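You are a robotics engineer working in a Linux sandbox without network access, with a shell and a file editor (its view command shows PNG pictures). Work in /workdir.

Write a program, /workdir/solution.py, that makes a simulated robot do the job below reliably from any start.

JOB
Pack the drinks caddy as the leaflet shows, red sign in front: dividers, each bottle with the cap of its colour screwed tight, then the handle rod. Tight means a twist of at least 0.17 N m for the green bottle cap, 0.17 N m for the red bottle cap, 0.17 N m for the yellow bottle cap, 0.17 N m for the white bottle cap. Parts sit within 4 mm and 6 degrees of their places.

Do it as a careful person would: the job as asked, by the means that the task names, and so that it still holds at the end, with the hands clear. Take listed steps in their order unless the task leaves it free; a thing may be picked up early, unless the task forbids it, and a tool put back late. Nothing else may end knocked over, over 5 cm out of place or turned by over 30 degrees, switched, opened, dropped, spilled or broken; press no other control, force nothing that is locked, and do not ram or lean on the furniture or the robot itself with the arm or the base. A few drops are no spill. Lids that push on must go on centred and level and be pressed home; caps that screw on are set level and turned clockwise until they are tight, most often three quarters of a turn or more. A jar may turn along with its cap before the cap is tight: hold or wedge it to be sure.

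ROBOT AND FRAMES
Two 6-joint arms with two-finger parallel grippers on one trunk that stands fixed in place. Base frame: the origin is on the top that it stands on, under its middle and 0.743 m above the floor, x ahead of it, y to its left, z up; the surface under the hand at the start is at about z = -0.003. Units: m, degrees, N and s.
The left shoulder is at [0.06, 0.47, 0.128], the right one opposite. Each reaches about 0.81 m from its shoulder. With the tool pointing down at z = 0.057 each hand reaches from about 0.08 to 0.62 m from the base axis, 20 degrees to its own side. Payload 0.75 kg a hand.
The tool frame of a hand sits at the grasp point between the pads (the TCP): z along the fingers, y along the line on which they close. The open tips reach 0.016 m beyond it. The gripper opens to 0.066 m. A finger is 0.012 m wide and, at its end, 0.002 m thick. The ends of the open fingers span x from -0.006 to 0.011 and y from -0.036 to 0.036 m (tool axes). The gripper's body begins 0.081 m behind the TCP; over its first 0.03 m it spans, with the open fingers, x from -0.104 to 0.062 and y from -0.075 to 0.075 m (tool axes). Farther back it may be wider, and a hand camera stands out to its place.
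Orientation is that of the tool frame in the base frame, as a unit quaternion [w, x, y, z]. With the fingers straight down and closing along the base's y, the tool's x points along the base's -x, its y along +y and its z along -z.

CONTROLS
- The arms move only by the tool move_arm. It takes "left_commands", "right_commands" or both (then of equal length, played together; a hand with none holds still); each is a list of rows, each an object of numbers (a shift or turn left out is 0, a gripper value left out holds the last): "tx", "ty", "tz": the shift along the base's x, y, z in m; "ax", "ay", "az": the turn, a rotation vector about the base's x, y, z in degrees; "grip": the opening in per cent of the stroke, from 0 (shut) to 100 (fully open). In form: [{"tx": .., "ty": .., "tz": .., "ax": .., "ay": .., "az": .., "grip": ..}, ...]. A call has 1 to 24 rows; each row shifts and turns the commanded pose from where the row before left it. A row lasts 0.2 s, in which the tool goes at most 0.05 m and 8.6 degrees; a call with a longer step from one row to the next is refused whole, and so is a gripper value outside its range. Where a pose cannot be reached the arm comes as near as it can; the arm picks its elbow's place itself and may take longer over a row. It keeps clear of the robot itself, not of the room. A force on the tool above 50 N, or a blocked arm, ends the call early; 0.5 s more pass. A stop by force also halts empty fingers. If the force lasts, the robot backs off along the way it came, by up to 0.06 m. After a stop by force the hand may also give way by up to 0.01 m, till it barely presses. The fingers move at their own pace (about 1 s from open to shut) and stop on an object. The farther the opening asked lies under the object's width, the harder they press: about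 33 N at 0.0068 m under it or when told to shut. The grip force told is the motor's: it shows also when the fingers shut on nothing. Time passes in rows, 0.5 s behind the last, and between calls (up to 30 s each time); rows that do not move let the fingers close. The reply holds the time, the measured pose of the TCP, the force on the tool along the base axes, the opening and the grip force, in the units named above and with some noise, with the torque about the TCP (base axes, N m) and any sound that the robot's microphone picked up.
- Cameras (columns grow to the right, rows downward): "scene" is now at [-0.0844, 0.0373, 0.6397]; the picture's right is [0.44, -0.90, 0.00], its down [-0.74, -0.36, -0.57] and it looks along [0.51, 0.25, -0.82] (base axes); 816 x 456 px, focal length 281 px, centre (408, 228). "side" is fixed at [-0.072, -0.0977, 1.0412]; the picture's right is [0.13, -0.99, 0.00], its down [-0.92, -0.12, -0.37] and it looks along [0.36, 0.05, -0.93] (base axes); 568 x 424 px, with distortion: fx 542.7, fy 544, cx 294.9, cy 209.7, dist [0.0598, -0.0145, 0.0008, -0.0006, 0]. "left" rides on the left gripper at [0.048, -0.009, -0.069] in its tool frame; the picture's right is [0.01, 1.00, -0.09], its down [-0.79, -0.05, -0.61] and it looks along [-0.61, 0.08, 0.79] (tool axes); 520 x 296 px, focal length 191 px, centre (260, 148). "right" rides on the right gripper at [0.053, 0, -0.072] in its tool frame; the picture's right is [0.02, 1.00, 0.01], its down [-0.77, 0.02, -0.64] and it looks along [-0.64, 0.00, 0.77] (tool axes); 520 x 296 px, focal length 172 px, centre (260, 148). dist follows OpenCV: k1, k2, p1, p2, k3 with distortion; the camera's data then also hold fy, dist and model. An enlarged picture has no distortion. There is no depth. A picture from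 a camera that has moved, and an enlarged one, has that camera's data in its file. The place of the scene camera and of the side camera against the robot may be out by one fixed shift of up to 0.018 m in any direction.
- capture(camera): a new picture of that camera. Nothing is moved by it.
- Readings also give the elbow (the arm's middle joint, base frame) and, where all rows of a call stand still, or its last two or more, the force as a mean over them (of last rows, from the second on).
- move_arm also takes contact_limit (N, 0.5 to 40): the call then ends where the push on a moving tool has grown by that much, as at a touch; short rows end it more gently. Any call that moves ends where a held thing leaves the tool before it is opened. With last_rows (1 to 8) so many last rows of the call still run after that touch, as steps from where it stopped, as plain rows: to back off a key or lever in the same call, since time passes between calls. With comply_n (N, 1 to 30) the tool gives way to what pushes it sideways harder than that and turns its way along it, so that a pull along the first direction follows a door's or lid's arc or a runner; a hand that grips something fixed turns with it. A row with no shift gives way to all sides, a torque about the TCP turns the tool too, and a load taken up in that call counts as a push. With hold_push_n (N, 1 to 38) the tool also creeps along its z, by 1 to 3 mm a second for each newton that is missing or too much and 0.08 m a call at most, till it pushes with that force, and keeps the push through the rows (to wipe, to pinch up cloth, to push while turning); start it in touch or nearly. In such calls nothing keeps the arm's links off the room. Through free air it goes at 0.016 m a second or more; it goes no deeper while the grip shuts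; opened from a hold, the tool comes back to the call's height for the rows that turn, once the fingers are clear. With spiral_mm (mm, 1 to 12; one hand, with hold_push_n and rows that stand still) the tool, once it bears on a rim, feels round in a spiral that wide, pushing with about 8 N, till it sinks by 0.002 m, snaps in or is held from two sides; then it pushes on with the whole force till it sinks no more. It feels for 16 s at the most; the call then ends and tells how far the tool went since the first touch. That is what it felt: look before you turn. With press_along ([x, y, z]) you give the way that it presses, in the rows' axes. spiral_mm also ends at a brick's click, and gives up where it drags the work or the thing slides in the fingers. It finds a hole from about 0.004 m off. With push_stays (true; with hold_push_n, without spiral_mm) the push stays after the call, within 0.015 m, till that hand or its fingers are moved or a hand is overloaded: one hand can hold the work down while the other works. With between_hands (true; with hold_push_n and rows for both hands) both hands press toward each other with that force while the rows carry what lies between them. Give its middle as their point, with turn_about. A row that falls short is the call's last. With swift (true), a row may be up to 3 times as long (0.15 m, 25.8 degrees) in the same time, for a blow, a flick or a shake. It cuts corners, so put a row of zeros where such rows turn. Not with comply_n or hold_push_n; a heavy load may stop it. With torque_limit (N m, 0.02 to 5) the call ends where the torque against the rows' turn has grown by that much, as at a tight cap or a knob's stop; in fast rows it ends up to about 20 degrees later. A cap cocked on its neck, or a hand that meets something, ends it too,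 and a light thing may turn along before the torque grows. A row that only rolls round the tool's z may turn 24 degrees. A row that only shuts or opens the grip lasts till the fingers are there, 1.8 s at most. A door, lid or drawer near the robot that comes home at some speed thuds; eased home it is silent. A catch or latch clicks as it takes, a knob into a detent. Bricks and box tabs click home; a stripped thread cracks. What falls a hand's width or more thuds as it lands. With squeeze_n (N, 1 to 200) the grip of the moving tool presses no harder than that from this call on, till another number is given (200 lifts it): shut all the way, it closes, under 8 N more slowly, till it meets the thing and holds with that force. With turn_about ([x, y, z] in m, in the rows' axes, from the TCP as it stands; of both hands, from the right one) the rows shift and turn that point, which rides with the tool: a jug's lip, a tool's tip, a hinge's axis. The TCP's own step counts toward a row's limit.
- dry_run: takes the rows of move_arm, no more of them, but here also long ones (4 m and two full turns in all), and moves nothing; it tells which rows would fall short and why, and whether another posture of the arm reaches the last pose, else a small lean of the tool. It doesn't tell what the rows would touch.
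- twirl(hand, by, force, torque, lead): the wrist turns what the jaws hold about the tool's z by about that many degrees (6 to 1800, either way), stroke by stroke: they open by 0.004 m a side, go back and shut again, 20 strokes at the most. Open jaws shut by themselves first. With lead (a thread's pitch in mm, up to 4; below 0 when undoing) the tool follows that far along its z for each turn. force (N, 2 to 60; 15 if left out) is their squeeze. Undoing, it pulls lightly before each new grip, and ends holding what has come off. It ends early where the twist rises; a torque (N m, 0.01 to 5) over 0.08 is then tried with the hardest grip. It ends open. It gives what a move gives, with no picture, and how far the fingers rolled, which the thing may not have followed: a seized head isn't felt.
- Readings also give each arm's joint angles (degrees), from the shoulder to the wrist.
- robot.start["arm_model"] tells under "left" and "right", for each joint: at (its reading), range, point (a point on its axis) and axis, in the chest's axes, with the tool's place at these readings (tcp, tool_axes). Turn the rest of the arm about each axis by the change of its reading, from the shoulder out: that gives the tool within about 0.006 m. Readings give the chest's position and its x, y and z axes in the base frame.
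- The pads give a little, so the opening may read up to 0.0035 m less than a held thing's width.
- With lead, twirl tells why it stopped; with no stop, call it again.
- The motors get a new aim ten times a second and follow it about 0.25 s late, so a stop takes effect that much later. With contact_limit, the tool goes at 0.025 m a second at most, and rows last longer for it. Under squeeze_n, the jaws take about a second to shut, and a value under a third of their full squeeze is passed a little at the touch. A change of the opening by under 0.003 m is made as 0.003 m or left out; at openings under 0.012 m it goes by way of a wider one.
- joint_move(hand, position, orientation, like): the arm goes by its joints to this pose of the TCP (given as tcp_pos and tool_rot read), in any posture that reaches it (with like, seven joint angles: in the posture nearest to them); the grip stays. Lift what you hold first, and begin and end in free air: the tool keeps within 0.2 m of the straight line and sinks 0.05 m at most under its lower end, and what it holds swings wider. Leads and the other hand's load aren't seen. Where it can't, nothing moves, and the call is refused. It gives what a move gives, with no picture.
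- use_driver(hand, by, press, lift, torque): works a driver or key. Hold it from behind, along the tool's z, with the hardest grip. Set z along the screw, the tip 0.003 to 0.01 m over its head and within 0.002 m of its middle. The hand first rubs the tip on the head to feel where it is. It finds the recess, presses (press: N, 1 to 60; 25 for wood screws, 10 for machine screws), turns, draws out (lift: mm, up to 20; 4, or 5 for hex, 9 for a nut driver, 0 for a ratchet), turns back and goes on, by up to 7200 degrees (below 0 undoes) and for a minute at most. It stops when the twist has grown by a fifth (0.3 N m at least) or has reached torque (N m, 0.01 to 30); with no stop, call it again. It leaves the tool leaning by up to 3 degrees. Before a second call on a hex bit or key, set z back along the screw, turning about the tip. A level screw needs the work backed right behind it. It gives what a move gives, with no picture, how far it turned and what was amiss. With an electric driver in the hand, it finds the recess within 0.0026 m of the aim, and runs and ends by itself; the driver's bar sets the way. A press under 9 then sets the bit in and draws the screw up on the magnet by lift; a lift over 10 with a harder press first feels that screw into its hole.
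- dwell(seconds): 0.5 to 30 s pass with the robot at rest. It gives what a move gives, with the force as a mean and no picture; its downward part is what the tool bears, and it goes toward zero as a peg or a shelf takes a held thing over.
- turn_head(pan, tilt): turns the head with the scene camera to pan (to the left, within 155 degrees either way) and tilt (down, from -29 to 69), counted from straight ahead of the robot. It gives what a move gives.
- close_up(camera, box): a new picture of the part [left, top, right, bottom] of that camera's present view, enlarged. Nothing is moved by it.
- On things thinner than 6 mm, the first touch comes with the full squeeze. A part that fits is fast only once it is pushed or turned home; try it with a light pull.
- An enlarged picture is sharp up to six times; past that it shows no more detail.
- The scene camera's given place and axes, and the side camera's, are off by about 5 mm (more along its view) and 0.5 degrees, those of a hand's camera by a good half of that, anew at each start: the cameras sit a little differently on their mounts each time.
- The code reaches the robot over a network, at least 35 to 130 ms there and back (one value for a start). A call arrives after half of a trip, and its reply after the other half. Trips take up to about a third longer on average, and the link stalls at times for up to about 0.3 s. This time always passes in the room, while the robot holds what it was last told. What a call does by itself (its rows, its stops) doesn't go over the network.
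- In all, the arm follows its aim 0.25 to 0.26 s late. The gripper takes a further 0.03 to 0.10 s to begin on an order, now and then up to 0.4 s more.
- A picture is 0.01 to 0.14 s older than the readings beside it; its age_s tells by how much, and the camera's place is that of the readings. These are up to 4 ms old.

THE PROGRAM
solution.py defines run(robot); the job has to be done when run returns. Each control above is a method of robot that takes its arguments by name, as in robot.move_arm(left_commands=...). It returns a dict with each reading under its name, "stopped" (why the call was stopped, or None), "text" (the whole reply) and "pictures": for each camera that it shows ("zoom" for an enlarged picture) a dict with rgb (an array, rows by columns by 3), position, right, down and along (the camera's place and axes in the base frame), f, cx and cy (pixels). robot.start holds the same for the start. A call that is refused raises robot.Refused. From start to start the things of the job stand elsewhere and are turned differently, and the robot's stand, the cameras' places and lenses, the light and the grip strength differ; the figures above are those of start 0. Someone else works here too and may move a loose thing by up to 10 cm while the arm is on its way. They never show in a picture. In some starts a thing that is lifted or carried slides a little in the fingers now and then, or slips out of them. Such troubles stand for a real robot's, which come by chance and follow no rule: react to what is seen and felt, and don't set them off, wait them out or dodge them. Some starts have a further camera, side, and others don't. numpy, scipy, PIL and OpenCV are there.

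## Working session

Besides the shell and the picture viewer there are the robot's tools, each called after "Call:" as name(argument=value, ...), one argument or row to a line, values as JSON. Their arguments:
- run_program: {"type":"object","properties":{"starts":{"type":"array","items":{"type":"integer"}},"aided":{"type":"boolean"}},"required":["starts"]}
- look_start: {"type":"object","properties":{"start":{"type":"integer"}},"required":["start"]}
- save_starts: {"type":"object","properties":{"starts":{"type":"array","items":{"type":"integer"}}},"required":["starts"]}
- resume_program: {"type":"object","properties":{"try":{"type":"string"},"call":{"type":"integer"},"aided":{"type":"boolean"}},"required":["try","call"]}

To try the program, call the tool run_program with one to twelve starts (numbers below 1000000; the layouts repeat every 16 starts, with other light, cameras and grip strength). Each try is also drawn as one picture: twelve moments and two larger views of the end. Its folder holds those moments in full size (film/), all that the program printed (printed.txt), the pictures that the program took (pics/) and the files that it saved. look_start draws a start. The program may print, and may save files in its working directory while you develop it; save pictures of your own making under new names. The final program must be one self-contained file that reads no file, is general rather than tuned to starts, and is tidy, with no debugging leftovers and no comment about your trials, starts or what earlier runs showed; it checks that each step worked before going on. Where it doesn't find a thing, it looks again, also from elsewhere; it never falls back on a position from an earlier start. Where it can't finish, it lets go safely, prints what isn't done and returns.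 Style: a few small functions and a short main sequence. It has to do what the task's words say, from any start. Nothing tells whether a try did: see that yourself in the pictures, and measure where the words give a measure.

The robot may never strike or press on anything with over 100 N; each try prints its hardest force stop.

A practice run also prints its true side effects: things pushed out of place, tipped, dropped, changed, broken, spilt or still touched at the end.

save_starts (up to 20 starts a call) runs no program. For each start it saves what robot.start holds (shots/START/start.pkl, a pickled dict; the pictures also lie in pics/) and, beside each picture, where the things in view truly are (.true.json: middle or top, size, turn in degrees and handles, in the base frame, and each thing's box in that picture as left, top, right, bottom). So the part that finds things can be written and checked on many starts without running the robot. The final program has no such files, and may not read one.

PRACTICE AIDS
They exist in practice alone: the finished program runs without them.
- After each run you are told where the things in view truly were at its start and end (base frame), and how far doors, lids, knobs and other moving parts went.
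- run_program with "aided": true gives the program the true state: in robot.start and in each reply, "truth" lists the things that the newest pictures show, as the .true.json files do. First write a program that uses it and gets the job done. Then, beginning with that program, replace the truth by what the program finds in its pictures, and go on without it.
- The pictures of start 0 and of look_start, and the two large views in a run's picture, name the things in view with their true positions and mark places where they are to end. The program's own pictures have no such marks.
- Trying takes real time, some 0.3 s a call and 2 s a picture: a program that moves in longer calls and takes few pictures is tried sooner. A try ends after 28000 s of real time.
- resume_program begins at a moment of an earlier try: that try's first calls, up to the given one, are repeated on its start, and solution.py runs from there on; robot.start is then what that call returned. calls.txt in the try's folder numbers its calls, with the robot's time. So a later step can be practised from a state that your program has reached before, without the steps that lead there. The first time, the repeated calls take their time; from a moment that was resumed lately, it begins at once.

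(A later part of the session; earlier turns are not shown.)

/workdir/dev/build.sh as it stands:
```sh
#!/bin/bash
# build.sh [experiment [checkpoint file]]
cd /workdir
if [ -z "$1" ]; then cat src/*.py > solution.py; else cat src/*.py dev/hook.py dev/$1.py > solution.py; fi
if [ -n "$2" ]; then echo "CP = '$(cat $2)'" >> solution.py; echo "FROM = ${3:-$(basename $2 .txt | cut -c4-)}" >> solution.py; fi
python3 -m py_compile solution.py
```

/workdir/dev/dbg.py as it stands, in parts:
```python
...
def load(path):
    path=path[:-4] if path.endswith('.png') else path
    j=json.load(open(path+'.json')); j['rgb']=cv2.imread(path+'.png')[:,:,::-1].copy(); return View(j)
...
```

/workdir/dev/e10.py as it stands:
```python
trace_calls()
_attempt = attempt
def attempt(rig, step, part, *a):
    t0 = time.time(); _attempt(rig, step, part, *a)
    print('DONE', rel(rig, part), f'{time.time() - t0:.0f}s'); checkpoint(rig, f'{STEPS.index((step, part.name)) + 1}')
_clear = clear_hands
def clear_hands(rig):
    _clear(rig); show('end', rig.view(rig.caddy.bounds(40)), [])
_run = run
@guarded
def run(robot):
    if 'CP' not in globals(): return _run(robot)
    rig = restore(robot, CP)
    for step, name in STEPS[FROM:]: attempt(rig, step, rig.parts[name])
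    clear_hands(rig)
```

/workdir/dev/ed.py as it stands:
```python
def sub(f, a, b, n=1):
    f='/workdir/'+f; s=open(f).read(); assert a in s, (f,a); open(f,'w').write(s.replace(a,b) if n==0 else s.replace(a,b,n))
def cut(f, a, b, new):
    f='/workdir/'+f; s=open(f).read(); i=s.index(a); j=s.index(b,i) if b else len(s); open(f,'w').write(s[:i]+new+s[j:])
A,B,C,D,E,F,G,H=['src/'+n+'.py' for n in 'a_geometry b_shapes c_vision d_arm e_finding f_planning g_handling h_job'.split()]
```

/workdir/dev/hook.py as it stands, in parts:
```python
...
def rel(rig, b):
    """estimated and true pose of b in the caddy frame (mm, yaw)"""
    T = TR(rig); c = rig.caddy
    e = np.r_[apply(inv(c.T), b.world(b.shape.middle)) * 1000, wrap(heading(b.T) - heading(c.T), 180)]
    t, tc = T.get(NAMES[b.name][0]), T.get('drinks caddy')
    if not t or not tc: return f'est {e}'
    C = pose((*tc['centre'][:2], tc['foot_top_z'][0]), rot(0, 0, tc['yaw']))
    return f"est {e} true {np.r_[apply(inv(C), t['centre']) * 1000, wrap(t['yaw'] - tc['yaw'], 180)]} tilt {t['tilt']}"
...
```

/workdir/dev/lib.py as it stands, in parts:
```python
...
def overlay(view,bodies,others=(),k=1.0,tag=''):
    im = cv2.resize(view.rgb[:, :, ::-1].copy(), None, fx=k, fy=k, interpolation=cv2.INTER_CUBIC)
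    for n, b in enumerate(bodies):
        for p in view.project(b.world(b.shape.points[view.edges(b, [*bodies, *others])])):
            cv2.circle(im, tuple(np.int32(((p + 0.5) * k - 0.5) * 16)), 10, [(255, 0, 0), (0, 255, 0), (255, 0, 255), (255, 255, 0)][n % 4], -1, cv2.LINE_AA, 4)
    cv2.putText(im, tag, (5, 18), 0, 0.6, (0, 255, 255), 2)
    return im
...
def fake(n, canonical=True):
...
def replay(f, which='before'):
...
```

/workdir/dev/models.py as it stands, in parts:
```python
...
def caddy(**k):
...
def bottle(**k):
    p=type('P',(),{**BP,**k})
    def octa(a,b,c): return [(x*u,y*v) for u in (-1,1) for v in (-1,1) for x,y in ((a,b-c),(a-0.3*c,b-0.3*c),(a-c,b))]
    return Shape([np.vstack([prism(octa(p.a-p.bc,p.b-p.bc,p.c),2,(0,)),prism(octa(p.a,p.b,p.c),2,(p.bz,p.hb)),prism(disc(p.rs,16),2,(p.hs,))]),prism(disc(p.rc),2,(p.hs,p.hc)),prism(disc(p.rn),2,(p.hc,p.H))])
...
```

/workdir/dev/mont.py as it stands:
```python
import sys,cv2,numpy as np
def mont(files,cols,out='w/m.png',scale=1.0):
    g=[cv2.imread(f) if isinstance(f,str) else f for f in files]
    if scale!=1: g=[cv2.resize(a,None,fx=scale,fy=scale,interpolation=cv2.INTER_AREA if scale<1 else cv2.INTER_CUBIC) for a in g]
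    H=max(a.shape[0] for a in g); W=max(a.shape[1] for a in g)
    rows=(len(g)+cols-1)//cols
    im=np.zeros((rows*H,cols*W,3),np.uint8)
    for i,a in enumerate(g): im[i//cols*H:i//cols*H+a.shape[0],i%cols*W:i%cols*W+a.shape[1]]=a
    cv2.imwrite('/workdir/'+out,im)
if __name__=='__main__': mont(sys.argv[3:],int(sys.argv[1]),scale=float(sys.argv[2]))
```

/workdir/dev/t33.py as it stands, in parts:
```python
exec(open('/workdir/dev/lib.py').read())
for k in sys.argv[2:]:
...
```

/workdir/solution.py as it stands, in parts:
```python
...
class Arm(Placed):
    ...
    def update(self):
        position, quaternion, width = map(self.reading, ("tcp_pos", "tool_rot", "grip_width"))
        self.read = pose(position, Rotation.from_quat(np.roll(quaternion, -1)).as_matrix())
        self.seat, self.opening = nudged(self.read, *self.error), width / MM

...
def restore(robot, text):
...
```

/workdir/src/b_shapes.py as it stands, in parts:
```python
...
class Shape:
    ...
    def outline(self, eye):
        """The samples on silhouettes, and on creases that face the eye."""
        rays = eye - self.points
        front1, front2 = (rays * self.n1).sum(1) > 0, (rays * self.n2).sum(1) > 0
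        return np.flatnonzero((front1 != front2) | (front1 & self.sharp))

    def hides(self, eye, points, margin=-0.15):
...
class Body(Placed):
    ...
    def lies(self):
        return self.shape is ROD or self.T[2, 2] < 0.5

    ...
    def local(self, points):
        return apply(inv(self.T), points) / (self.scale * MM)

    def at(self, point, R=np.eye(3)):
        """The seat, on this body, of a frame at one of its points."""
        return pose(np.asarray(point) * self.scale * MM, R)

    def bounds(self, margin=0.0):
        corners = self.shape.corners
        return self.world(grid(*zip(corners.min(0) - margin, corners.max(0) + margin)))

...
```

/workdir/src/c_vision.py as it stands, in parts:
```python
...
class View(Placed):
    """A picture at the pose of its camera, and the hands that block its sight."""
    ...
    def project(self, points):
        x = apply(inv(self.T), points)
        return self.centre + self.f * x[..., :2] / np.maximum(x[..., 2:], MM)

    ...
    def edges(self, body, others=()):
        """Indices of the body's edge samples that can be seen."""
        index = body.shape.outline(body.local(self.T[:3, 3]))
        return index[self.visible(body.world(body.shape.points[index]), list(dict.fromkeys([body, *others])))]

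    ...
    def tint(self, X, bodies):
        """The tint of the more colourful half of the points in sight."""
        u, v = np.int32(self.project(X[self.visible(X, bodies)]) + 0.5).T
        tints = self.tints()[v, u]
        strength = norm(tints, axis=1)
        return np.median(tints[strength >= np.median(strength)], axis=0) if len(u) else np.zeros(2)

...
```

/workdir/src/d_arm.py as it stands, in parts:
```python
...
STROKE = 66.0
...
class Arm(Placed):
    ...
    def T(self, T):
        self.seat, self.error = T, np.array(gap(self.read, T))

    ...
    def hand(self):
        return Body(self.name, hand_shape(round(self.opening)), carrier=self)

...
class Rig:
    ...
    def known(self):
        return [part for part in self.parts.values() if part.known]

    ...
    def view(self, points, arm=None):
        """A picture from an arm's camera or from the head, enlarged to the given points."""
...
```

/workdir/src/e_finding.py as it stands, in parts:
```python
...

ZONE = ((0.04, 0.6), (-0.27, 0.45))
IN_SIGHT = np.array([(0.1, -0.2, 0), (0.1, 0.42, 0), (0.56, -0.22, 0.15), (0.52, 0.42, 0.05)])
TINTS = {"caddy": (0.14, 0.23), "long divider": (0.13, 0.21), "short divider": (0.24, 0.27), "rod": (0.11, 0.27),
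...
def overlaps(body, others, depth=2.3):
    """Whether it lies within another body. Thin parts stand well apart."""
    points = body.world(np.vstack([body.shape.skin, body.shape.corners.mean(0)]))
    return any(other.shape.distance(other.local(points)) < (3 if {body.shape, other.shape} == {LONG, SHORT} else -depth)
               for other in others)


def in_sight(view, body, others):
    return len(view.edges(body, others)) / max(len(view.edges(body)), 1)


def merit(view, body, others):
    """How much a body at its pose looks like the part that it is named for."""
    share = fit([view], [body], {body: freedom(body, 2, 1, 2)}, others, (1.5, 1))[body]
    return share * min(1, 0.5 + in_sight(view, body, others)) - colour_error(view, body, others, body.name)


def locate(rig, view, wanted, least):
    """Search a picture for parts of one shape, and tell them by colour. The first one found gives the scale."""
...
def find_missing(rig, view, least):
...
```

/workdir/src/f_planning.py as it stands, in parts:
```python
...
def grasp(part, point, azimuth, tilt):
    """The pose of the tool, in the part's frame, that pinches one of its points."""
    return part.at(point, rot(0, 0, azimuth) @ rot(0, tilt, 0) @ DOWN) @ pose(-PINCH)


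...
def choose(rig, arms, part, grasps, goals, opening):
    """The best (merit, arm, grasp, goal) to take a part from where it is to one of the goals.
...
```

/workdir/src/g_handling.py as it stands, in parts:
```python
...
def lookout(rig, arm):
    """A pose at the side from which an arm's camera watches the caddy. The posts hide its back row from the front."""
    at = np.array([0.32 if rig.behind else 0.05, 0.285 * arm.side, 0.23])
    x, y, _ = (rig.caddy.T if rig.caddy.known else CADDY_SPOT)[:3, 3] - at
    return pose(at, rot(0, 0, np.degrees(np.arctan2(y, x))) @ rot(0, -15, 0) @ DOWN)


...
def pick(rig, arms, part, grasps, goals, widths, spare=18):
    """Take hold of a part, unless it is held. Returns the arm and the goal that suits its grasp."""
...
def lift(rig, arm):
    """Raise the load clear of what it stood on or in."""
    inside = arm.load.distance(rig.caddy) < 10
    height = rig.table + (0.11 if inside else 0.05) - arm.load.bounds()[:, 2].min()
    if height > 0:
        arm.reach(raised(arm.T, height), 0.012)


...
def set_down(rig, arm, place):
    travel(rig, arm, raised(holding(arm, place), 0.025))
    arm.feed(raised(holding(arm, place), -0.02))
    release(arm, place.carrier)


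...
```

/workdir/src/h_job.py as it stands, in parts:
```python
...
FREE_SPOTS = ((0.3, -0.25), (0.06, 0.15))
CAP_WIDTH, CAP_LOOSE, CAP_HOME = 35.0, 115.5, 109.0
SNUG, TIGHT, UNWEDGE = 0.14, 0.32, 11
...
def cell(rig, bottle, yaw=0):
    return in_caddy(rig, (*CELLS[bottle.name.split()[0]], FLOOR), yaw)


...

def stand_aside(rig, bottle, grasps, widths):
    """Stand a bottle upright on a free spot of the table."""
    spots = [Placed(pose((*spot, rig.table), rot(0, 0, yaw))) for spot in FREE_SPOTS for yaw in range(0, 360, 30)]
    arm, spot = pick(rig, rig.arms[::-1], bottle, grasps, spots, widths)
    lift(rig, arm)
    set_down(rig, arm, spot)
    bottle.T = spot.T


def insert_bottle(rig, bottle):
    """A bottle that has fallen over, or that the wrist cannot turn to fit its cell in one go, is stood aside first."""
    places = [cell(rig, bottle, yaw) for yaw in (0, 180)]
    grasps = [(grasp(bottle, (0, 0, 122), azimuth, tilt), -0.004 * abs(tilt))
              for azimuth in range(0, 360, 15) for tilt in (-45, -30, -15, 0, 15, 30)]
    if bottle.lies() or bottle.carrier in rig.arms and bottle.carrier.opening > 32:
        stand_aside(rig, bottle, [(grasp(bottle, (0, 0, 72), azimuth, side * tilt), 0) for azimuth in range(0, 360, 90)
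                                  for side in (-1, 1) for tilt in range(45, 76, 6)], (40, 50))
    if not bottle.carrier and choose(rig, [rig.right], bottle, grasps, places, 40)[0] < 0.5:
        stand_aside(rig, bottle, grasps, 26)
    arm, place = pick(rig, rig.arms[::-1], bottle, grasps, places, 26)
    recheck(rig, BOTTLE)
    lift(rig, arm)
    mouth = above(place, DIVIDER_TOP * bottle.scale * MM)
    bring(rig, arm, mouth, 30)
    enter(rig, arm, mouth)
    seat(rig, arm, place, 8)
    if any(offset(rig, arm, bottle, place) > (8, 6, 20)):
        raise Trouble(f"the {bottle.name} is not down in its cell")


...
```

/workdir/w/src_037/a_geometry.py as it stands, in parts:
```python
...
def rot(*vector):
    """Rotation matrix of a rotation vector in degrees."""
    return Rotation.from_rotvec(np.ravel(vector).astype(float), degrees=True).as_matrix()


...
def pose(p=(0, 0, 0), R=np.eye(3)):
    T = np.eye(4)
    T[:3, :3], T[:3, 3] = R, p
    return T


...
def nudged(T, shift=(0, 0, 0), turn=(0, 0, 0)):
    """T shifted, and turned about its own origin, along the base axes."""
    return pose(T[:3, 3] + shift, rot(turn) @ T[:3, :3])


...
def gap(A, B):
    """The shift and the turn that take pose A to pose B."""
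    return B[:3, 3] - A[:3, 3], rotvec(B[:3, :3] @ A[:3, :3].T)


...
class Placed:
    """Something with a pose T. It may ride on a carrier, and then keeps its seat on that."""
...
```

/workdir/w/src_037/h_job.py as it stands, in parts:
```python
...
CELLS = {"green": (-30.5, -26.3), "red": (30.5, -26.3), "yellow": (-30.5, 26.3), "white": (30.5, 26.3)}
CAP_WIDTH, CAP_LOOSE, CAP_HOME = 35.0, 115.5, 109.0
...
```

View /workdir/w/m.png

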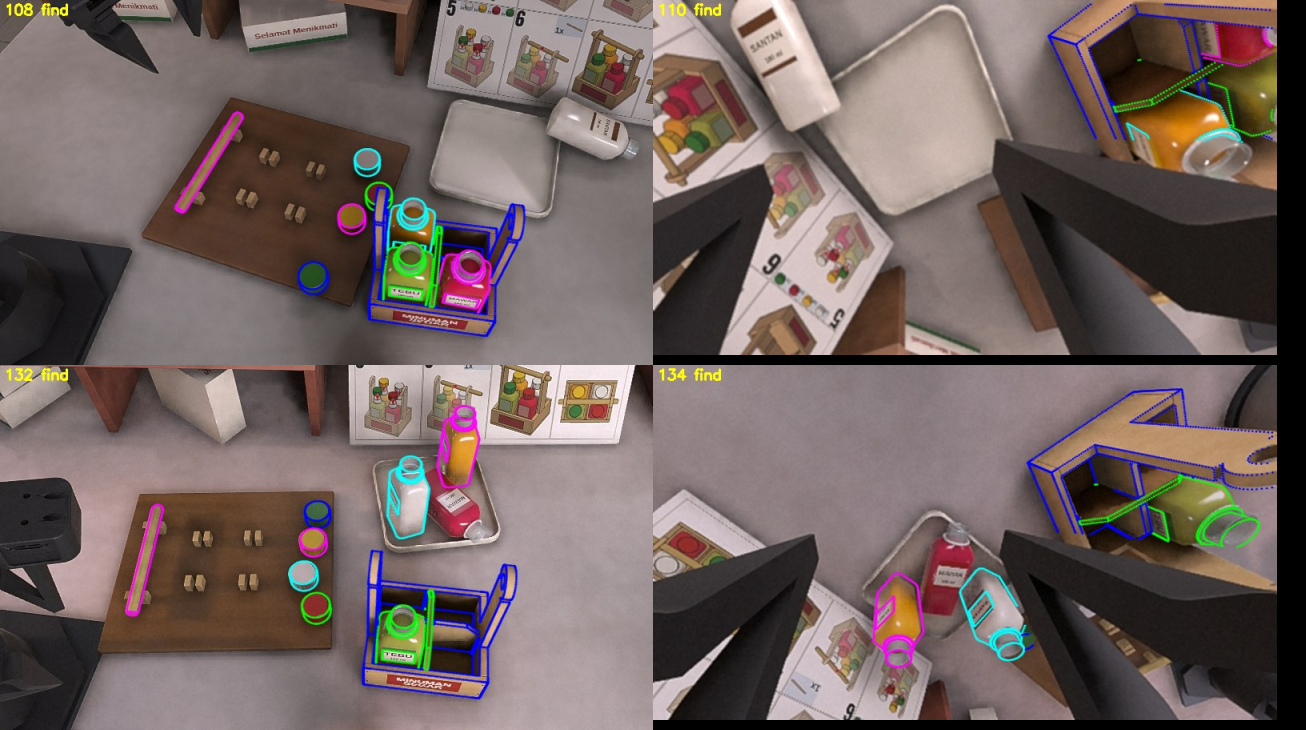

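```bash
cd /workdir && cat > /tmp/e.py <<'EOF'
exec(open('/workdir/dev/ed.py').read())
sub(E,"ZONE = ((0.04, 0.6), (-0.27, 0.45))","ZONE = ((0.04, 0.6), (-0.39, 0.45))")
EOF
python3 /tmp/e.py; grep -n "v13[0-5]" runs/036_start9/log.txt | cut -c1-150; ls runs/036_start9/k13*; python3 - <<'EOF'
import json,glob
from PIL import Image
for r,lo,hi in (('037_start15',455,466),('036_start9',560,600)):
    for f in sorted(glob.glob(f'/workdir/runs/{r}/pics/*_zoom.json')):
        n=int(f.split('/')[-1].split('_')[0])
        if lo<=n<=hi: d=json.load(open(f)); print(r,n,d['position'],d['f'],d['cx'],d['cy'])
EOF
```

```text
186:#531 v130 look right red bottle 0.00 ALL0.44  corr [ 0.93 -0.25  0.13] [-0.29  0.31 -0.12] 2s
188:#538 v131 caddy [186.43 -24.07 -14.49] -89.0 moved [0.05 0.   0.02] [ 0.   -0.02  0.02] ([0.189, -0.034, 0.089], -90.0)
190:#541 v133 look right caddy 0.59 ALL0.56  corr [ 4.89 -1.32 -3.06] [ 0.11 -0.73  0.48] 1s
192:#545 v135 look left caddy 0.46 ALL0.51  corr [-2.21 -5.38 -1.73] [ 0.65 -0.55 -0.58] 1s
runs/036_start9/k130.pkl
runs/036_start9/k133.pkl
runs/036_start9/k135.pkl
runs/036_start9/k138.pkl
037_start15 456 [-0.0777, 0.0116, 0.6385] 892.1 296.2 103.6
037_start15 457 [0.3479, 0.3468, 0.2799] 360.3 272.7 58.1
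037_start15 458 [-0.0777, 0.0116, 0.6385] 658.7 475.1 202.2
037_start15 460 [0.3204, -0.2169, 0.3346] 209.9 260.0 148.0
037_start15 461 [0.3205, -0.2168, 0.3348] 261.1 196.6 184.1
037_start15 464 [0.2766, 0.3518, 0.3221] 198.4 260.0 148.0
037_start15 465 [0.2765, 0.3519, 0.3222] 229.3 219.6 171.0
036_start9 572 [-0.0777, 0.0115, 0.6385] 935.2 274.8 133.6
036_start9 573 [0.0238, 0.3372, 0.2923] 376.1 293.0 84.8
036_start9 576 [0.4059, -0.0974, 0.2192] 187.5 260.0 148.0
036_start9 584 [-0.0777, 0.0115, 0.6385] 922.6 276.6 134.9
036_start9 585 [-0.0777, 0.0115, 0.6385] 673.9 458.0 224.0
036_start9 587 [0.3384, -0.2431, 0.319] 187.5 260.0 148.0
036_start9 588 [0.3385, -0.243, 0.3192] 226.2 206.3 178.6
036_start9 591 [0.2918, 0.3386, 0.328] 199.5 260.0 148.0
036_start9 592 [0.2918, 0.3386, 0.328] 220.7 239.0 163.7
036_start9 594 [-0.0777, 0.0115, 0.6385] 673.9 458.0 224.0
036_start9 596 [0.3335, -0.2438, 0.3249] 187.5 260.0 148.0
036_start9 597 [0.3335, -0.2439, 0.3249] 226.2 206.3 178.6
```

```bash
cd /workdir && cat > dev/t34.py <<'EOF'
exec(open('/workdir/dev/lib.py').read())
def pic(r,n):
    d=json.load(open(f'/workdir/runs/{r}/pics/{n}_zoom.json')); d['rgb']=cv2.imread(f'/workdir/runs/{r}/pics/{n}_zoom.png')[:,:,::-1]; return d
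ims=[]
for r,k,name,shots in (('037_start15','k109','white bottle',((458,None),(461,'right'))),('036_start9','k133','red bottle',((585,None),(588,'right')))):
    for n,a in shots:
        rig,arm,_,_,d=replay(f'/workdir/runs/{r}/{k}.pkl','after'); rig.retries=1
        part=rig.parts[name]; part.known=False
        v=View(pic(r,n),getattr(rig,a).camera if a else rig.head,[x.hand() for x in rig.arms])
        t0=time.process_time(); ok=locate(rig,v,[part],0.1)
        print(r,n,ok,f'{time.process_time()-t0:.0f}s',rel(rig,part),'axis',part.T[:3,2],'merit',round(merit(v,part,[o for o in rig.known() if o is not part]),2))
        cv2.imwrite(f'/workdir/w/l{len(ims)}.png',overlay(v,rig.known(),k=816/v.size[0])); ims.append(f'/workdir/w/l{len(ims)}.png')
EOF
OMP_NUM_THREADS=1 python3 dev/t34.py && python3 dev/mont.py 2 0.8 w/l[0-3].png
```

```text
037_start15 458 True 6s est [214.55 252.64  27.47  63.74] true [218. 254.  26.  74.] tilt 100 axis [-0.44 -0.9   0.02] merit 0.61
037_start15 461 True 4s est [-253.19  222.6    23.33   36.69] true [218. 254.  26.  74.] tilt 100 axis [ 0.19  0.98 -0.06] merit 0.64
036_start9 585 True 3s est [ 22.82 208.52  25.37  43.93] true [ 21. 203.  27.  43.] tilt 89 axis [-0.71 -0.71  0.02] merit 0.52
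036_start9 588 True 3s est [ 16.81 206.58  24.62  43.23] true [ 21. 203.  27.  43.] tilt 89 axis [-0.72 -0.7   0.  ] merit 0.55
```

View /workdir/w/m.png

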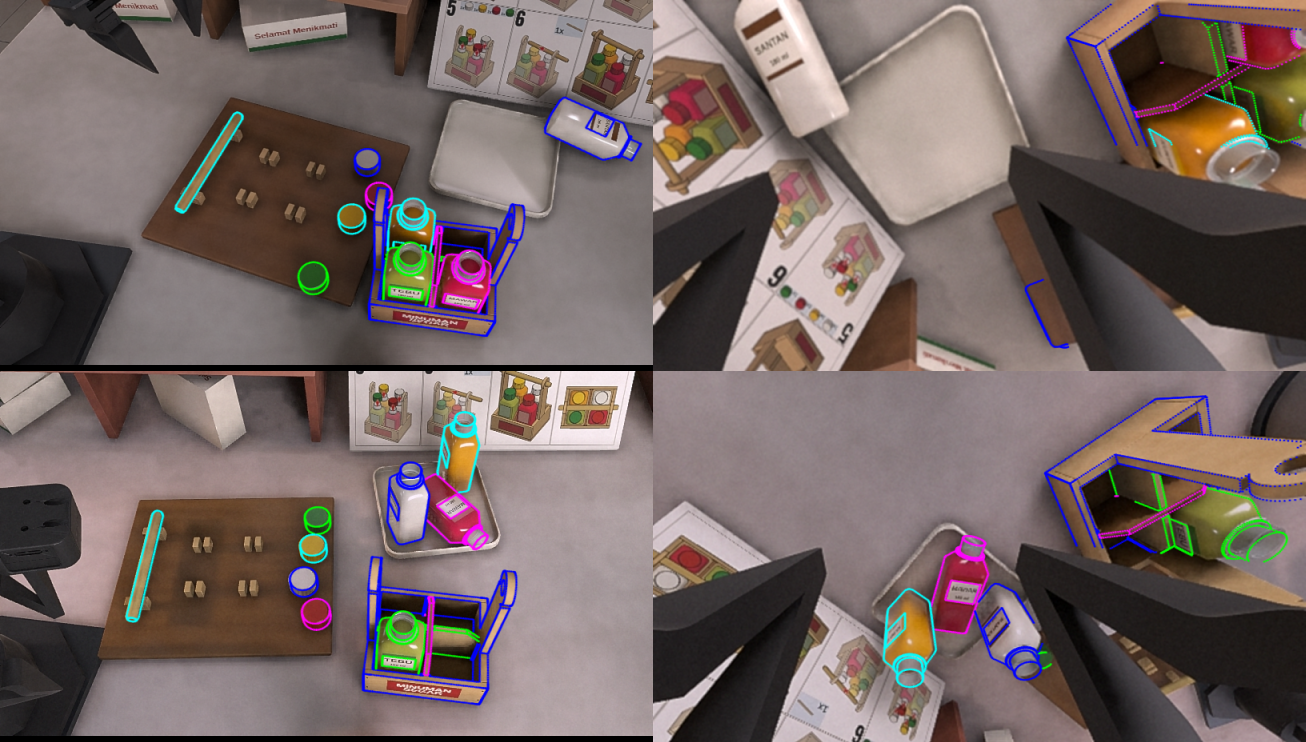

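```bash
cd /workdir && cat > /tmp/e.py <<'EOF'
exec(open('/workdir/dev/ed.py').read())
cut(E,"def in_sight(","def merit(",'''def in_sight(view, body, others):
    """The share of a body's outline that is in the picture and behind nothing else."""
    shape, eye = body.shape, body.local(view.T[:3, 3])
    return len(view.edges(body, others)) / max(np.sum(~shape.hides(eye, shape.points[shape.outline(eye)])), 1)


''')
sub(E,"(0.56, -0.22, 0.15), (0.52, 0.42, 0.05)])","(0.35, -0.36, 0), (0.56, -0.22, 0.15), (0.52, 0.42, 0.05)])")
EOF
python3 /tmp/e.py; cat > dev/t35.py <<'EOF'
exec(open('/workdir/dev/lib.py').read())
def pic(f):
    d=json.load(open(f)); d['rgb']=cv2.imread(f[:-4]+'png')[:,:,::-1]; return d
for r in sys.argv[1:]:
    rig,arm,_,_,d=replay(f'/workdir/runs/{r}/k002.pkl','before'); rig.retries=0; rig.table=0.0
    old={k:p.T for k,p in rig.parts.items() if p.known}
    for p in rig.parts.values(): p.known=False; p.scale=1.0
    f=next(f for f in sorted(glob.glob(f'/workdir/runs/{r}/pics/*_zoom.json')) if json.load(open(f))['position'][2]>0.6)
    v=View(pic(f),rig.head,[x.hand() for x in rig.arms])
    whole=View(rig.state['pictures']['scene'],rig.head); uv=whole.project(IN_SIGHT)
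    t0=time.process_time(); find_missing(rig,v,0.5)
    print(r,f'{time.process_time()-t0:.0f}s f {v.f} -> {whole.f/max(np.ptp(uv,axis=0)/whole.size):.0f}','missing',[k for k,p in rig.parts.items() if not p.known],'was',[k for k in rig.parts if k not in old],'diff',{k:round(norm(gap(T,rig.parts[k].T)[0])*1000) for k,T in old.items() if rig.parts[k].known and norm(gap(T,rig.parts[k].T)[0])>0.004},flush=True)
EOF
export OMP_NUM_THREADS=1; (python3 dev/t34.py; python3 dev/t35.py 032_start{0,1,2,3} 034_start{4,5,6,7}) > /tmp/a.txt 2>&1 & python3 dev/t35.py 036_start{8,9,10,11} 037_start{12,13,14,15} > /tmp/b.txt 2>&1; wait; cat /tmp/a.txt /tmp/b.txt
```

```text
037_start15 458 True 6s est [214.55 252.64  27.47  63.74] true [218. 254.  26.  74.] tilt 100 axis [-0.44 -0.9   0.02] merit 0.61
037_start15 461 True 5s est [-253.19  222.6    23.33   36.69] true [218. 254.  26.  74.] tilt 100 axis [ 0.19  0.98 -0.06] merit 0.64
036_start9 585 True 3s est [ 22.82 208.52  25.37  43.93] true [ 21. 203.  27.  43.] tilt 89 axis [-0.71 -0.71  0.02] merit 0.52
036_start9 588 True 3s est [ 16.81 206.58  24.62  43.23] true [ 21. 203.  27.  43.] tilt 89 axis [-0.72 -0.7   0.  ] merit 0.55
032_start0 18s f 660.3 -> 663 missing [] was [] diff {'caddy': 4, 'green bottle': 5, 'red cap': 10}
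032_start1 18s f 662.8 -> 663 missing [] was ['red cap'] diff {}
032_start2 18s f 663.6 -> 663 missing [] was [] diff {}
032_start3 18s f 662.4 -> 663 missing [] was [] diff {}
034_start4 16s f 661.9 -> 663 missing [] was [] diff {'caddy': 5}
034_start5 17s f 662.7 -> 663 missing ['white bottle'] was ['white bottle'] diff {'caddy': 4}
034_start6 17s f 663.0 -> 663 missing [] was [] diff {}
034_start7 18s f 660.9 -> 663 missing [] was [] diff {'caddy': 4}
036_start8 18s f 661.4 -> 663 missing [] was [] diff {}
036_start9 17s f 662.3 -> 663 missing [] was [] diff {'caddy': 14, 'green bottle': 6, 'red bottle': 5, 'red cap': 5}
036_start10 17s f 663.7 -> 663 missing [] was [] diff {'caddy': 4, 'yellow cap': 4}
036_start11 17s f 663.1 -> 663 missing [] was [] diff {}
037_start12 18s f 663.2 -> 663 missing [] was [] diff {}
037_start13 17s f 663.1 -> 663 missing [] was [] diff {}
037_start14 18s f 662.5 -> 663 missing [] was [] diff {}
037_start15 17s f 662.8 -> 663 missing [] was [] diff {}
```

```bash
cd /workdir && grep -n -A4 "^def in_sight" src/e_finding.py; sed -i "s/'merit',round/'sight',in_sight(v,part,rig.known()),len(v.edges(part)),'merit',round/" dev/t34.py; OMP_NUM_THREADS=1 python3 dev/t34.py
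```

```text
83:def in_sight(view, body, others):
84-    """The share of a body's outline that is in the picture and behind nothing else."""
85-    shape, eye = body.shape, body.local(view.T[:3, 3])
86-    return len(view.edges(body, others)) / max(np.sum(~shape.hides(eye, shape.points[shape.outline(eye)])), 1)
87-
037_start15 458 True 6s est [214.55 252.64  27.47  63.74] true [218. 254.  26.  74.] tilt 100 axis [-0.44 -0.9   0.02] sight 1.0 357 merit 0.61
037_start15 461 True 4s est [-253.19  222.6    23.33   36.69] true [218. 254.  26.  74.] tilt 100 axis [ 0.19  0.98 -0.06] sight 0.6048951048951049 173 merit 0.64
036_start9 585 True 3s est [ 22.82 208.52  25.37  43.93] true [ 21. 203.  27.  43.] tilt 89 axis [-0.71 -0.71  0.02] sight 0.8720379146919431 422 merit 0.52
036_start9 588 True 3s est [ 16.81 206.58  24.62  43.23] true [ 21. 203.  27.  43.] tilt 89 axis [-0.72 -0.7   0.  ] sight 0.9394673123486683 413 merit 0.55
```

View /workdir/w/l1.png

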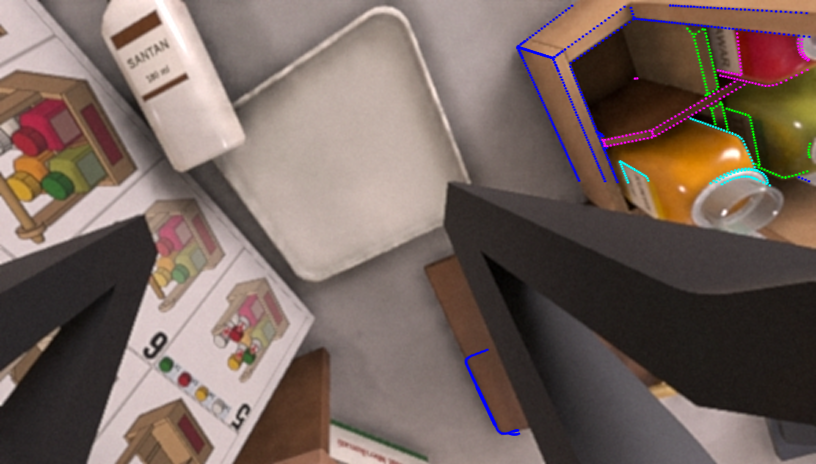

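```bash
cd /workdir && cat > /tmp/e.py <<'EOF'
exec(open('/workdir/dev/ed.py').read())
sub(C,'''"""The tint of the more colourful half of the points in sight."""''','''"""The tint of the more colourful half of the points in sight; with none in sight, one that no part has."""''')
sub(C,"if len(u) else np.zeros(2)","if len(u) else -np.ones(2)")
EOF
python3 /tmp/e.py; OMP_NUM_THREADS=1 python3 dev/t34.py
cat > dev/t36.py <<'EOF'
exec(open('/workdir/dev/lib.py').read())
rng=np.random.default_rng(int(sys.argv[1]))
for n in range(int(sys.argv[1]),16,2):
    rig=fake(n); rig.table=rig.caddy.T[2,3]
    for a in rig.arms: a.seat=lookout(rig,a)
    bs=[rig.parts[c+' bottle'] for c in CELLS]; k=rng.integers(4)
    for b in bs[:k]: b.T=cell(rig,b).T
    b=bs[k]; T0=b.T
    spots = [Placed(pose((*spot, rig.table), rot(0, 0, yaw))) for spot in FREE_SPOTS for yaw in range(0, 360, 30)]
    up = [(grasp(b, (0, 0, 122), azimuth, tilt), -0.004 * abs(tilt)) for azimuth in range(0, 360, 15) for tilt in (-45, -30, -15, 0, 15, 30)]
    t0=time.time(); r=choose(rig,rig.arms[::-1],b,up,spots,40); out=f'{n} up {r[0]:.2f} {r[1].name} {r[3].T[:2,3]} {time.time()-t0:.1f}s |'
    gs=[(grasp(b, (0, 0, 72), azimuth, side * tilt), 0) for azimuth in range(0, 360, 90) for side in (-1, 1) for tilt in range(45, 76, 6)]
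    for yaw in range(0,360,45):
        b.T=pose(T0[:3,3],rot(0,0,yaw+90))@b.at((0,-15,19),rot(90,0,0))
        if overlaps(b,[o for o in rig.known() if o is not b]): out+='  ----'; continue
        r=choose(rig,rig.arms[::-1],b,gs,spots,62); out+=f' {r[0]:5.2f}{r[1].name[0] if r[1] else "-"}'
    print(out,flush=True)
EOF
export OMP_NUM_THREADS=1; python3 dev/t36.py 0 > /tmp/a.txt 2>&1 & python3 dev/t36.py 1 > /tmp/b.txt 2>&1; wait; cat /tmp/a.txt /tmp/b.txt
```

```text
037_start15 458 True 6s est [214.55 252.64  27.47  63.74] true [218. 254.  26.  74.] tilt 100 axis [-0.44 -0.9   0.02] sight 1.0 357 merit 0.61
037_start15 461 True 4s est [-253.19  222.6    23.33   36.69] true [218. 254.  26.  74.] tilt 100 axis [ 0.19  0.98 -0.06] sight 0.6048951048951049 173 merit 0.64
036_start9 585 True 3s est [ 22.82 208.52  25.37  43.93] true [ 21. 203.  27.  43.] tilt 89 axis [-0.71 -0.71  0.02] sight 0.8720379146919431 422 merit 0.52
036_start9 588 True 3s est [ 16.81 206.58  24.62  43.23] true [ 21. 203.  27.  43.] tilt 89 axis [-0.72 -0.7   0.  ] sight 0.9394673123486683 413 merit 0.55
0 up 1.17 right [ 0.3  -0.25] 0.3s | -1.00- -1.00-  1.15l  1.13r  0.35r  0.32r  1.16r  1.13r
2 up 1.05 right [ 0.3  -0.25] 0.2s | -1.00- -1.00-  1.16l  1.08l -1.00-  ----  1.07r  0.16r
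4 up 0.97 right [ 0.3  -0.25] 0.2s | -1.00- -1.00-  1.15l  0.08l  ----  0.75r  1.15r -1.00-
6 up 0.94 right [ 0.3  -0.25] 0.2s | -1.00- -1.00-  1.15l  ----  ----  ----  ---- -1.00-
8 up 1.04 right [ 0.3  -0.25] 0.2s | -1.00- -1.00-  ----  ----  0.01l  0.46r  1.15r -1.00-
10 up 1.04 right [ 0.3  -0.25] 0.2s | -1.00- -1.00-  1.15l  ----  ----  ----  ----  ----
12 up 1.04 right [ 0.3  -0.25] 0.2s | -1.00- -1.00-  1.16l  0.91l  ----  ----  ---- -1.00-
14 up 1.17 right [ 0.3  -0.25] 0.4s | -1.10r -1.00-  ----  ----  ----  0.44r  1.16r  1.13r
1 up 1.04 right [ 0.3  -0.25] 0.3s | -1.00- -1.00-  0.64l  0.49l  ----  ---- -1.00- -1.00-
3 up 1.12 right [ 0.3  -0.25] 0.3s | -1.00-  0.24l  1.08l  ----  ----  0.27r -1.00-  ----
5 up 1.11 right [ 0.3  -0.25] 0.2s | -1.00- -1.00-  1.15l  0.83r  1.14r  0.16r  1.15r  0.46r
7 up 1.18 right [ 0.3  -0.25] 0.3s |  0.54r  0.92l  1.16l  ----  ----  0.39r  1.17r  1.14r
9 up 1.12 right [ 0.3  -0.25] 0.3s |  ----  ----  ----  ----  0.61r  0.25r  1.16r  1.13r
11 up 1.11 right [ 0.3  -0.25] 0.2s |  ----  ----  ----  1.10l  ----  0.22r  ----  ----
13 up 1.10 right [ 0.3  -0.25] 0.2s | -1.00- -1.00-  1.16l  1.15l -0.01r  0.44r  1.16r  0.40r
15 up 1.17 right [ 0.3  -0.25] 0.3s | -1.00- -1.00-  1.15l  1.12r  1.11r  0.38r  1.16r  1.13r
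```

```bash
cd /workdir && sed -i "s/'sight',/'col',len(v.visible(part.world(coloured_points(BOTTLE)),[part,*rig.known()])),len(coloured_points(BOTTLE)),v.project(part.bounds()).astype(int).tolist(),'sight',/" dev/t34.py; OMP_NUM_THREADS=1 python3 dev/t34.py
```

```text
037_start15 458 True 6s est [214.55 252.64  27.47  63.74] true [218. 254.  26.  74.] tilt 100 axis [-0.44 -0.9   0.02] col 66 128 [[677, 166], [780, 214], [686, 143], [794, 193], [694, 140], [794, 186], [703, 117], [808, 163]] sight 1.0 357 merit 0.61
037_start15 461 True 4s est [-253.19  222.6    23.33   36.69] true [218. 254.  26.  74.] tilt 100 axis [ 0.19  0.98 -0.06] col 21 128 [[317, 218], [331, 255], [294, 227], [311, 262], [330, 241], [343, 278], [305, 250], [322, 285]] sight 0.6048951048951049 173 merit 0.64
036_start9 585 True 3s est [ 22.82 208.52  25.37  43.93] true [ 21. 203.  27.  43.] tilt 89 axis [-0.71 -0.71  0.02] col 71 128 [[509, 166], [580, 235], [511, 144], [586, 213], [541, 147], [613, 213], [544, 124], [620, 191]] sight 0.8720379146919431 422 merit 0.52
036_start9 588 True 3s est [ 16.81 206.58  24.62  43.23] true [ 21. 203.  27.  43.] tilt 89 axis [-0.72 -0.7   0.  ] col 74 128 [[245, 195], [268, 132], [249, 210], [275, 143], [218, 191], [236, 126], [220, 206], [240, 137]] sight 0.9394673123486683 413 merit 0.55
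```

```bash
cd /workdir && cat > /tmp/e.py <<'EOF'
exec(open('/workdir/dev/ed.py').read())
cut(H,"def stand_aside(","    arm, place = pick(rig, rig.arms[::-1], bottle, grasps, places, 26)",'''def free_spots(rig, posture=np.eye(4)):
    return [Placed(pose((*spot, rig.table), rot(0, 0, yaw)) @ posture) for spot in FREE_SPOTS for yaw in range(0, 360, 30)]


def put_aside(rig, bottle, grasps, spots, widths):
    arm, spot = pick(rig, rig.arms[::-1], bottle, grasps, spots, widths)
    lift(rig, arm)
    set_down(rig, arm, spot)
    bottle.T = spot.T


def stand_up(rig, bottle):
    """Stand a fallen bottle up. If its neck points the wrong way for that, it is first laid down another way round."""
    grasps = [(grasp(bottle, (0, 0, 68), azimuth, side * tilt), 0)
              for azimuth in range(0, 360, 90) for side in (-1, 1) for tilt in range(45, 121, 6)]
    if not bottle.carrier and choose(rig, rig.arms, bottle, grasps, free_spots(rig), STROKE - 4)[0] < 0.3:
        corners = bottle.bounds()
        lying = nudged(bottle.T, -np.r_[corners.mean(0)[:2], corners[:, 2].min()])
        put_aside(rig, bottle, grasps, free_spots(rig, lying), BOTTLE_WIDTHS)
    put_aside(rig, bottle, grasps, free_spots(rig), BOTTLE_WIDTHS)


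def insert_bottle(rig, bottle):
    """A bottle that the wrist cannot turn to fit its cell in one go is stood aside first."""
    places = [cell(rig, bottle, yaw) for yaw in (0, 180)]
    grasps = [(grasp(bottle, (0, 0, 122), azimuth, tilt), -0.004 * abs(tilt))
              for azimuth in range(0, 360, 15) for tilt in (-45, -30, -15, 0, 15, 30)]
    if bottle.lies() or bottle.carrier in rig.arms and bottle.carrier.opening > NECK_WIDTH + 6:
        stand_up(rig, bottle)
    if not bottle.carrier and choose(rig, [rig.right], bottle, grasps, places, 40)[0] < 0.5:
        put_aside(rig, bottle, grasps, free_spots(rig), NECK_WIDTH)
''')
sub(H,"bottle, grasps, places, 26)","bottle, grasps, places, NECK_WIDTH)")
sub(H,"CAP_WIDTH, CAP_LOOSE","BOTTLE_WIDTHS, NECK_WIDTH = (40, 50), 26\nCAP_WIDTH, CAP_LOOSE")
sub('dev/t36.py',"(0, 0, 72)","(0, 0, 68)"); sub('dev/t36.py',"range(45, 76, 6)","range(45, 121, 6)")
sub('dev/t36.py',"    print(out","""        if r[0]<0.3:
            corners = b.bounds(); lying = nudged(b.T, -np.r_[corners.mean(0)[:2], corners[:, 2].min()])
            r=choose(rig,rig.arms[::-1],b,gs,free_spots(rig,lying),62); out+=f'({r[0]:.2f}{r[1].name[0] if r[1] else "-"}'
            if r[1]: b.T=r[3].T; r=choose(rig,rig.arms[::-1],b,gs,spots,62); out+=f' {r[0]:.2f}{r[1].name[0] if r[1] else "-"})'
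        if r[1]:
            b.T=r[3].T; places = [cell(rig, b, yaw) for yaw in (0, 180)]; m=choose(rig,[rig.right],b,up,places,40)[0]
            if m<0.5: r=choose(rig,rig.arms[::-1],b,up,spots,40); out+=f'[{m:.1f} {r[0]:.1f}{r[1].name[0]}{r[3].T[1,3]}]'
    print(out""")
EOF
python3 /tmp/e.py; export OMP_NUM_THREADS=1; python3 dev/t36.py 0 > /tmp/a.txt 2>&1 & python3 dev/t36.py 1 > /tmp/b.txt 2>&1; wait; cat /tmp/a.txt /tmp/b.txt | cut -d'|' -f2
```

```text
 -0.42r(1.14r 1.15r) -0.69r(1.16r 1.17r)  1.15l[0.3 1.0r-0.25]  1.13r  0.07r(1.15r 1.16r)  0.02r(1.17r -0.02r)  1.16r  1.13r
 -1.41r(1.10r 1.15r) -1.40r(1.14r 0.89r)  1.16l  1.13l -2.29l(0.16l 1.16l)  ----  1.07r  0.15r(0.72r 1.15r)
 -1.00-(-1.00- -1.00-(-1.00-  1.15l  0.10l(0.10l 1.18l)  ----  0.54r  1.15r -1.00-(-1.00-
 -1.00-(-1.00- -1.00-(-1.00-  1.15l[0.2 1.0r-0.25]  ----  ----  ----  ---- -1.00-(-1.00-
 -1.55r(0.19r 1.15r) -1.54r(0.16r 1.16r)  ----  ---- -3.97r(0.11r 1.16r)  0.48r  1.15r -1.15r(0.64r 1.15r)
 -4.08r(0.02r 1.15r) -1.71r(0.81r 0.91r)  1.15l[0.0 1.0r-0.25]  ----  ----  ----  ----  ----
 -1.00-(-1.00- -1.00-(-1.00-  1.16l[0.1 1.0r-0.25]  0.90l[0.1 1.0r-0.25]  ----  ----  ---- -1.00-(-1.00-
  0.02r(1.14r 1.17r) -0.09r(0.08r -0.33r)  ----  ----  ----  0.42r  1.16r  1.13r
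 -1.44r(0.19r 1.15r) -1.42r(0.24r 0.72r)  0.76l[0.1 1.0r-0.25]  0.59l[0.1 1.0r-0.25]  ----  ---- -1.31r(0.10r 1.17r) -0.87r(0.12r 1.14r)
 -0.56r(0.53r 1.15r)  0.30l(1.16r 1.17r)  1.08l  ----  ----  0.16r(1.16r 1.18r) -1.00-(-1.00-  ----
 -1.38r(1.13r 1.15r) -1.39r(1.16r 1.16r)  1.15l[0.1 1.0r-0.25]  0.77r  1.14r  0.15r(1.17r -0.01r)  1.15r  0.50r
  0.39r  0.93l[0.4 1.0r-0.25]  1.16l[0.1 1.0r-0.25]  ----  ----  0.22r(0.24r 1.17r)  1.17r  1.14r
  ----  ----  ----  ----  0.61r  0.21r(1.17r -0.07r)  1.16r  1.13r
  ----  ----  ----  1.10l[0.2 1.0r-0.25]  ----  0.28r(0.30r 1.17r)  ----  ----
 -1.51r(1.13r 1.15r) -1.50r(1.15r 1.16r)  1.16l[0.2 1.0r-0.25]  1.06l[0.2 1.0r-0.25]  0.18r(1.15r 1.16r)  0.46r  1.16r  0.39r
 -0.35r(1.14r 1.15r) -0.61r(1.16r 1.17r)  1.15l[0.3 1.0r-0.25]  1.12r  1.11r  0.21r(1.17r 0.05r)  1.16r  1.13r
```

```bash
cd /workdir && cat > /tmp/e.py <<'EOF'
exec(open('/workdir/dev/ed.py').read())
sub(H,'''        put_aside(rig, bottle, grasps, free_spots(rig, lying), BOTTLE_WIDTHS)
''','''        outward = [spot for spot in free_spots(rig, lying) if spot.T[1, 2] * np.sign(spot.T[1, 3]) > 0.7]
        put_aside(rig, bottle, grasps, outward, BOTTLE_WIDTHS)
''')
sub(H,"it is first laid down another way round.","it is first laid down neck outward.")
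sub('dev/e10.py',"    rig = restore(robot, CP)\n","""    rig = restore(robot, CP)
    rig.state.update({k: v for k, v in robot.start.items() if k != 'pictures'})
    for a in rig.arms: a.update()
""")
EOF
python3 /tmp/e.py; dev/build.sh e10; export OMP_NUM_THREADS=1; python3 dev/mock.py 0 9 > /tmp/a.txt 2>&1 & python3 dev/mock.py 15 5 > /tmp/b.txt 2>&1; wait; cat /tmp/a.txt /tmp/b.txt | cut -c1-600
python3 -c "
import pickle; open('w/cp_99.txt','w').write(pickle.load(open('runs/037_start15/k106.pkl','rb'))['after'])"; dev/build.sh e10 w/cp_99.txt 6; tail -c 100 solution.py
```

```text
0 calls 1027 {('right', None, 'yellow cap'): (3.1, 682)} []
9 calls 1031 {('right', None, 'yellow cap'): (2.7, 681), ('right', None, 'green cap'): (3.1, 839)} []
15 calls 991 {('right', 'slack'): (-0.25, 190, '[  1.     8.04 114.65 -25.22]', '[ 0.39 -0.07  0.32]')} []
5 calls 949 {('left', None, 'green bottle'): (3.5, 616), ('left', None, 'yellow bottle'): (3.2, 616), ('right', None, 'yellow cap'): (2.3, 639), ('right', None, 'red cap'): (2.8, 793)} []
+52y7Z0q4dPaQbosfWx78+cDcAR8uvyNsftE5H16+eUb4wj2lQwdsjdbBybcv7jJjytdpQzSPxozp+H8AZ8zLzg=='
FROM = 6
```

Call:
resume_program(
  try="037_start15",
  call=415,
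  aided=true,
)

```text
start 15: the program ran to its end; ended at 469 s after 27 calls; force stops 3, the hardest at 50 N; side effects: drinks order leaflet is still touched; picture: runs/038_start15/film.png
truly, at the start (base frame, m): drinks caddy middle [0.151, -0.071, 0.091], turned 95.0 degrees; long pale divider middle [0.293, 0.222, 0.035], turned 169.0 degrees; short dark divider middle [0.285, 0.14, 0.035], turned 118.0 degrees; cane juice bottle middle [0.449, -0.073, 0.059], turned 107.0 degrees; rose drink bottle middle [0.345, -0.142, 0.059], turned -42.0 degrees; turmeric drink bottle middle [0.361, -0.063, 0.059], turned 105.0 degrees; coconut milk bottle middle [0.43, -0.148, 0.059], turned 29.0 degrees; handle rod middle [0.306, 0.293, 0.019], turned -11.0 degrees; green bottle cap middle [0.158, 0.115, 0.01], turned 124.0 degrees; red bottle cap middle [0.285, 0.05, 0.01], turned -55.0 degrees; yellow bottle cap middle [0.247, 0.081, 0.01], turned -22.0 degrees; white bottle cap middle [0.34, 0.075, 0.01], turned 97.0 degrees; leaflet middle [0.59, -0.222, 0.127], turned -95.0 degrees; bottle tray middle [0.386, -0.114, -0.003], turned -100.0 degrees; divider board middle [0.286, 0.186, 0.004], turned -11.0 degrees; packed snack box middle [0.639, 0.139, 0.222], turned -92.0 degrees
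truly, at the end (base frame, m): drinks caddy middle [0.18, -0.033, 0.091], turned -90.0 degrees; long pale divider middle [0.18, -0.033, 0.032], turned 90.0 degrees; short dark divider middle [0.18, -0.033, 0.032], turned 0.0 degrees; cane juice bottle middle [0.154, -0.001, 0.062], turned 90.0 degrees; rose drink bottle middle [0.153, -0.065, 0.062], turned -91.0 degrees; turmeric drink bottle middle [0.208, 0.001, 0.062], turned 89.0 degrees; coconut milk bottle middle [0.434, -0.251, 0.017], turned -16.0 degrees; handle rod middle [0.306, 0.293, 0.019], turned -11.0 degrees; green bottle cap middle [0.158, 0.115, 0.01], turned 124.0 degrees; red bottle cap middle [0.286, 0.051, 0.01], turned -55.0 degrees; yellow bottle cap middle [0.247, 0.082, 0.01], turned -22.0 degrees; white bottle cap middle [0.34, 0.075, 0.01], turned 97.0 degrees; leaflet middle [0.599, -0.219, 0.127], turned -97.0 degrees; divider board middle [0.286, 0.187, 0.004], turned -11.0 degrees; bottle tray middle [0.388, -0.112, -0.003], turned -99.0 degrees; packed snack box middle [0.639, 0.139, 0.222], turned -92.0 degrees
^^^^^^
  File "solution.py", line 1810, in attempt
    t0 = time.time(); _attempt(rig, step, part, *a)
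                      ~~~~~~~~^^^^^^^^^^^^^^^^^^^^^
  File "solution.py", line 1601, in attempt
    raise Trouble(f"giving up on the {part.name}")
<run_path>.Trouble: giving up on the white bottle
```

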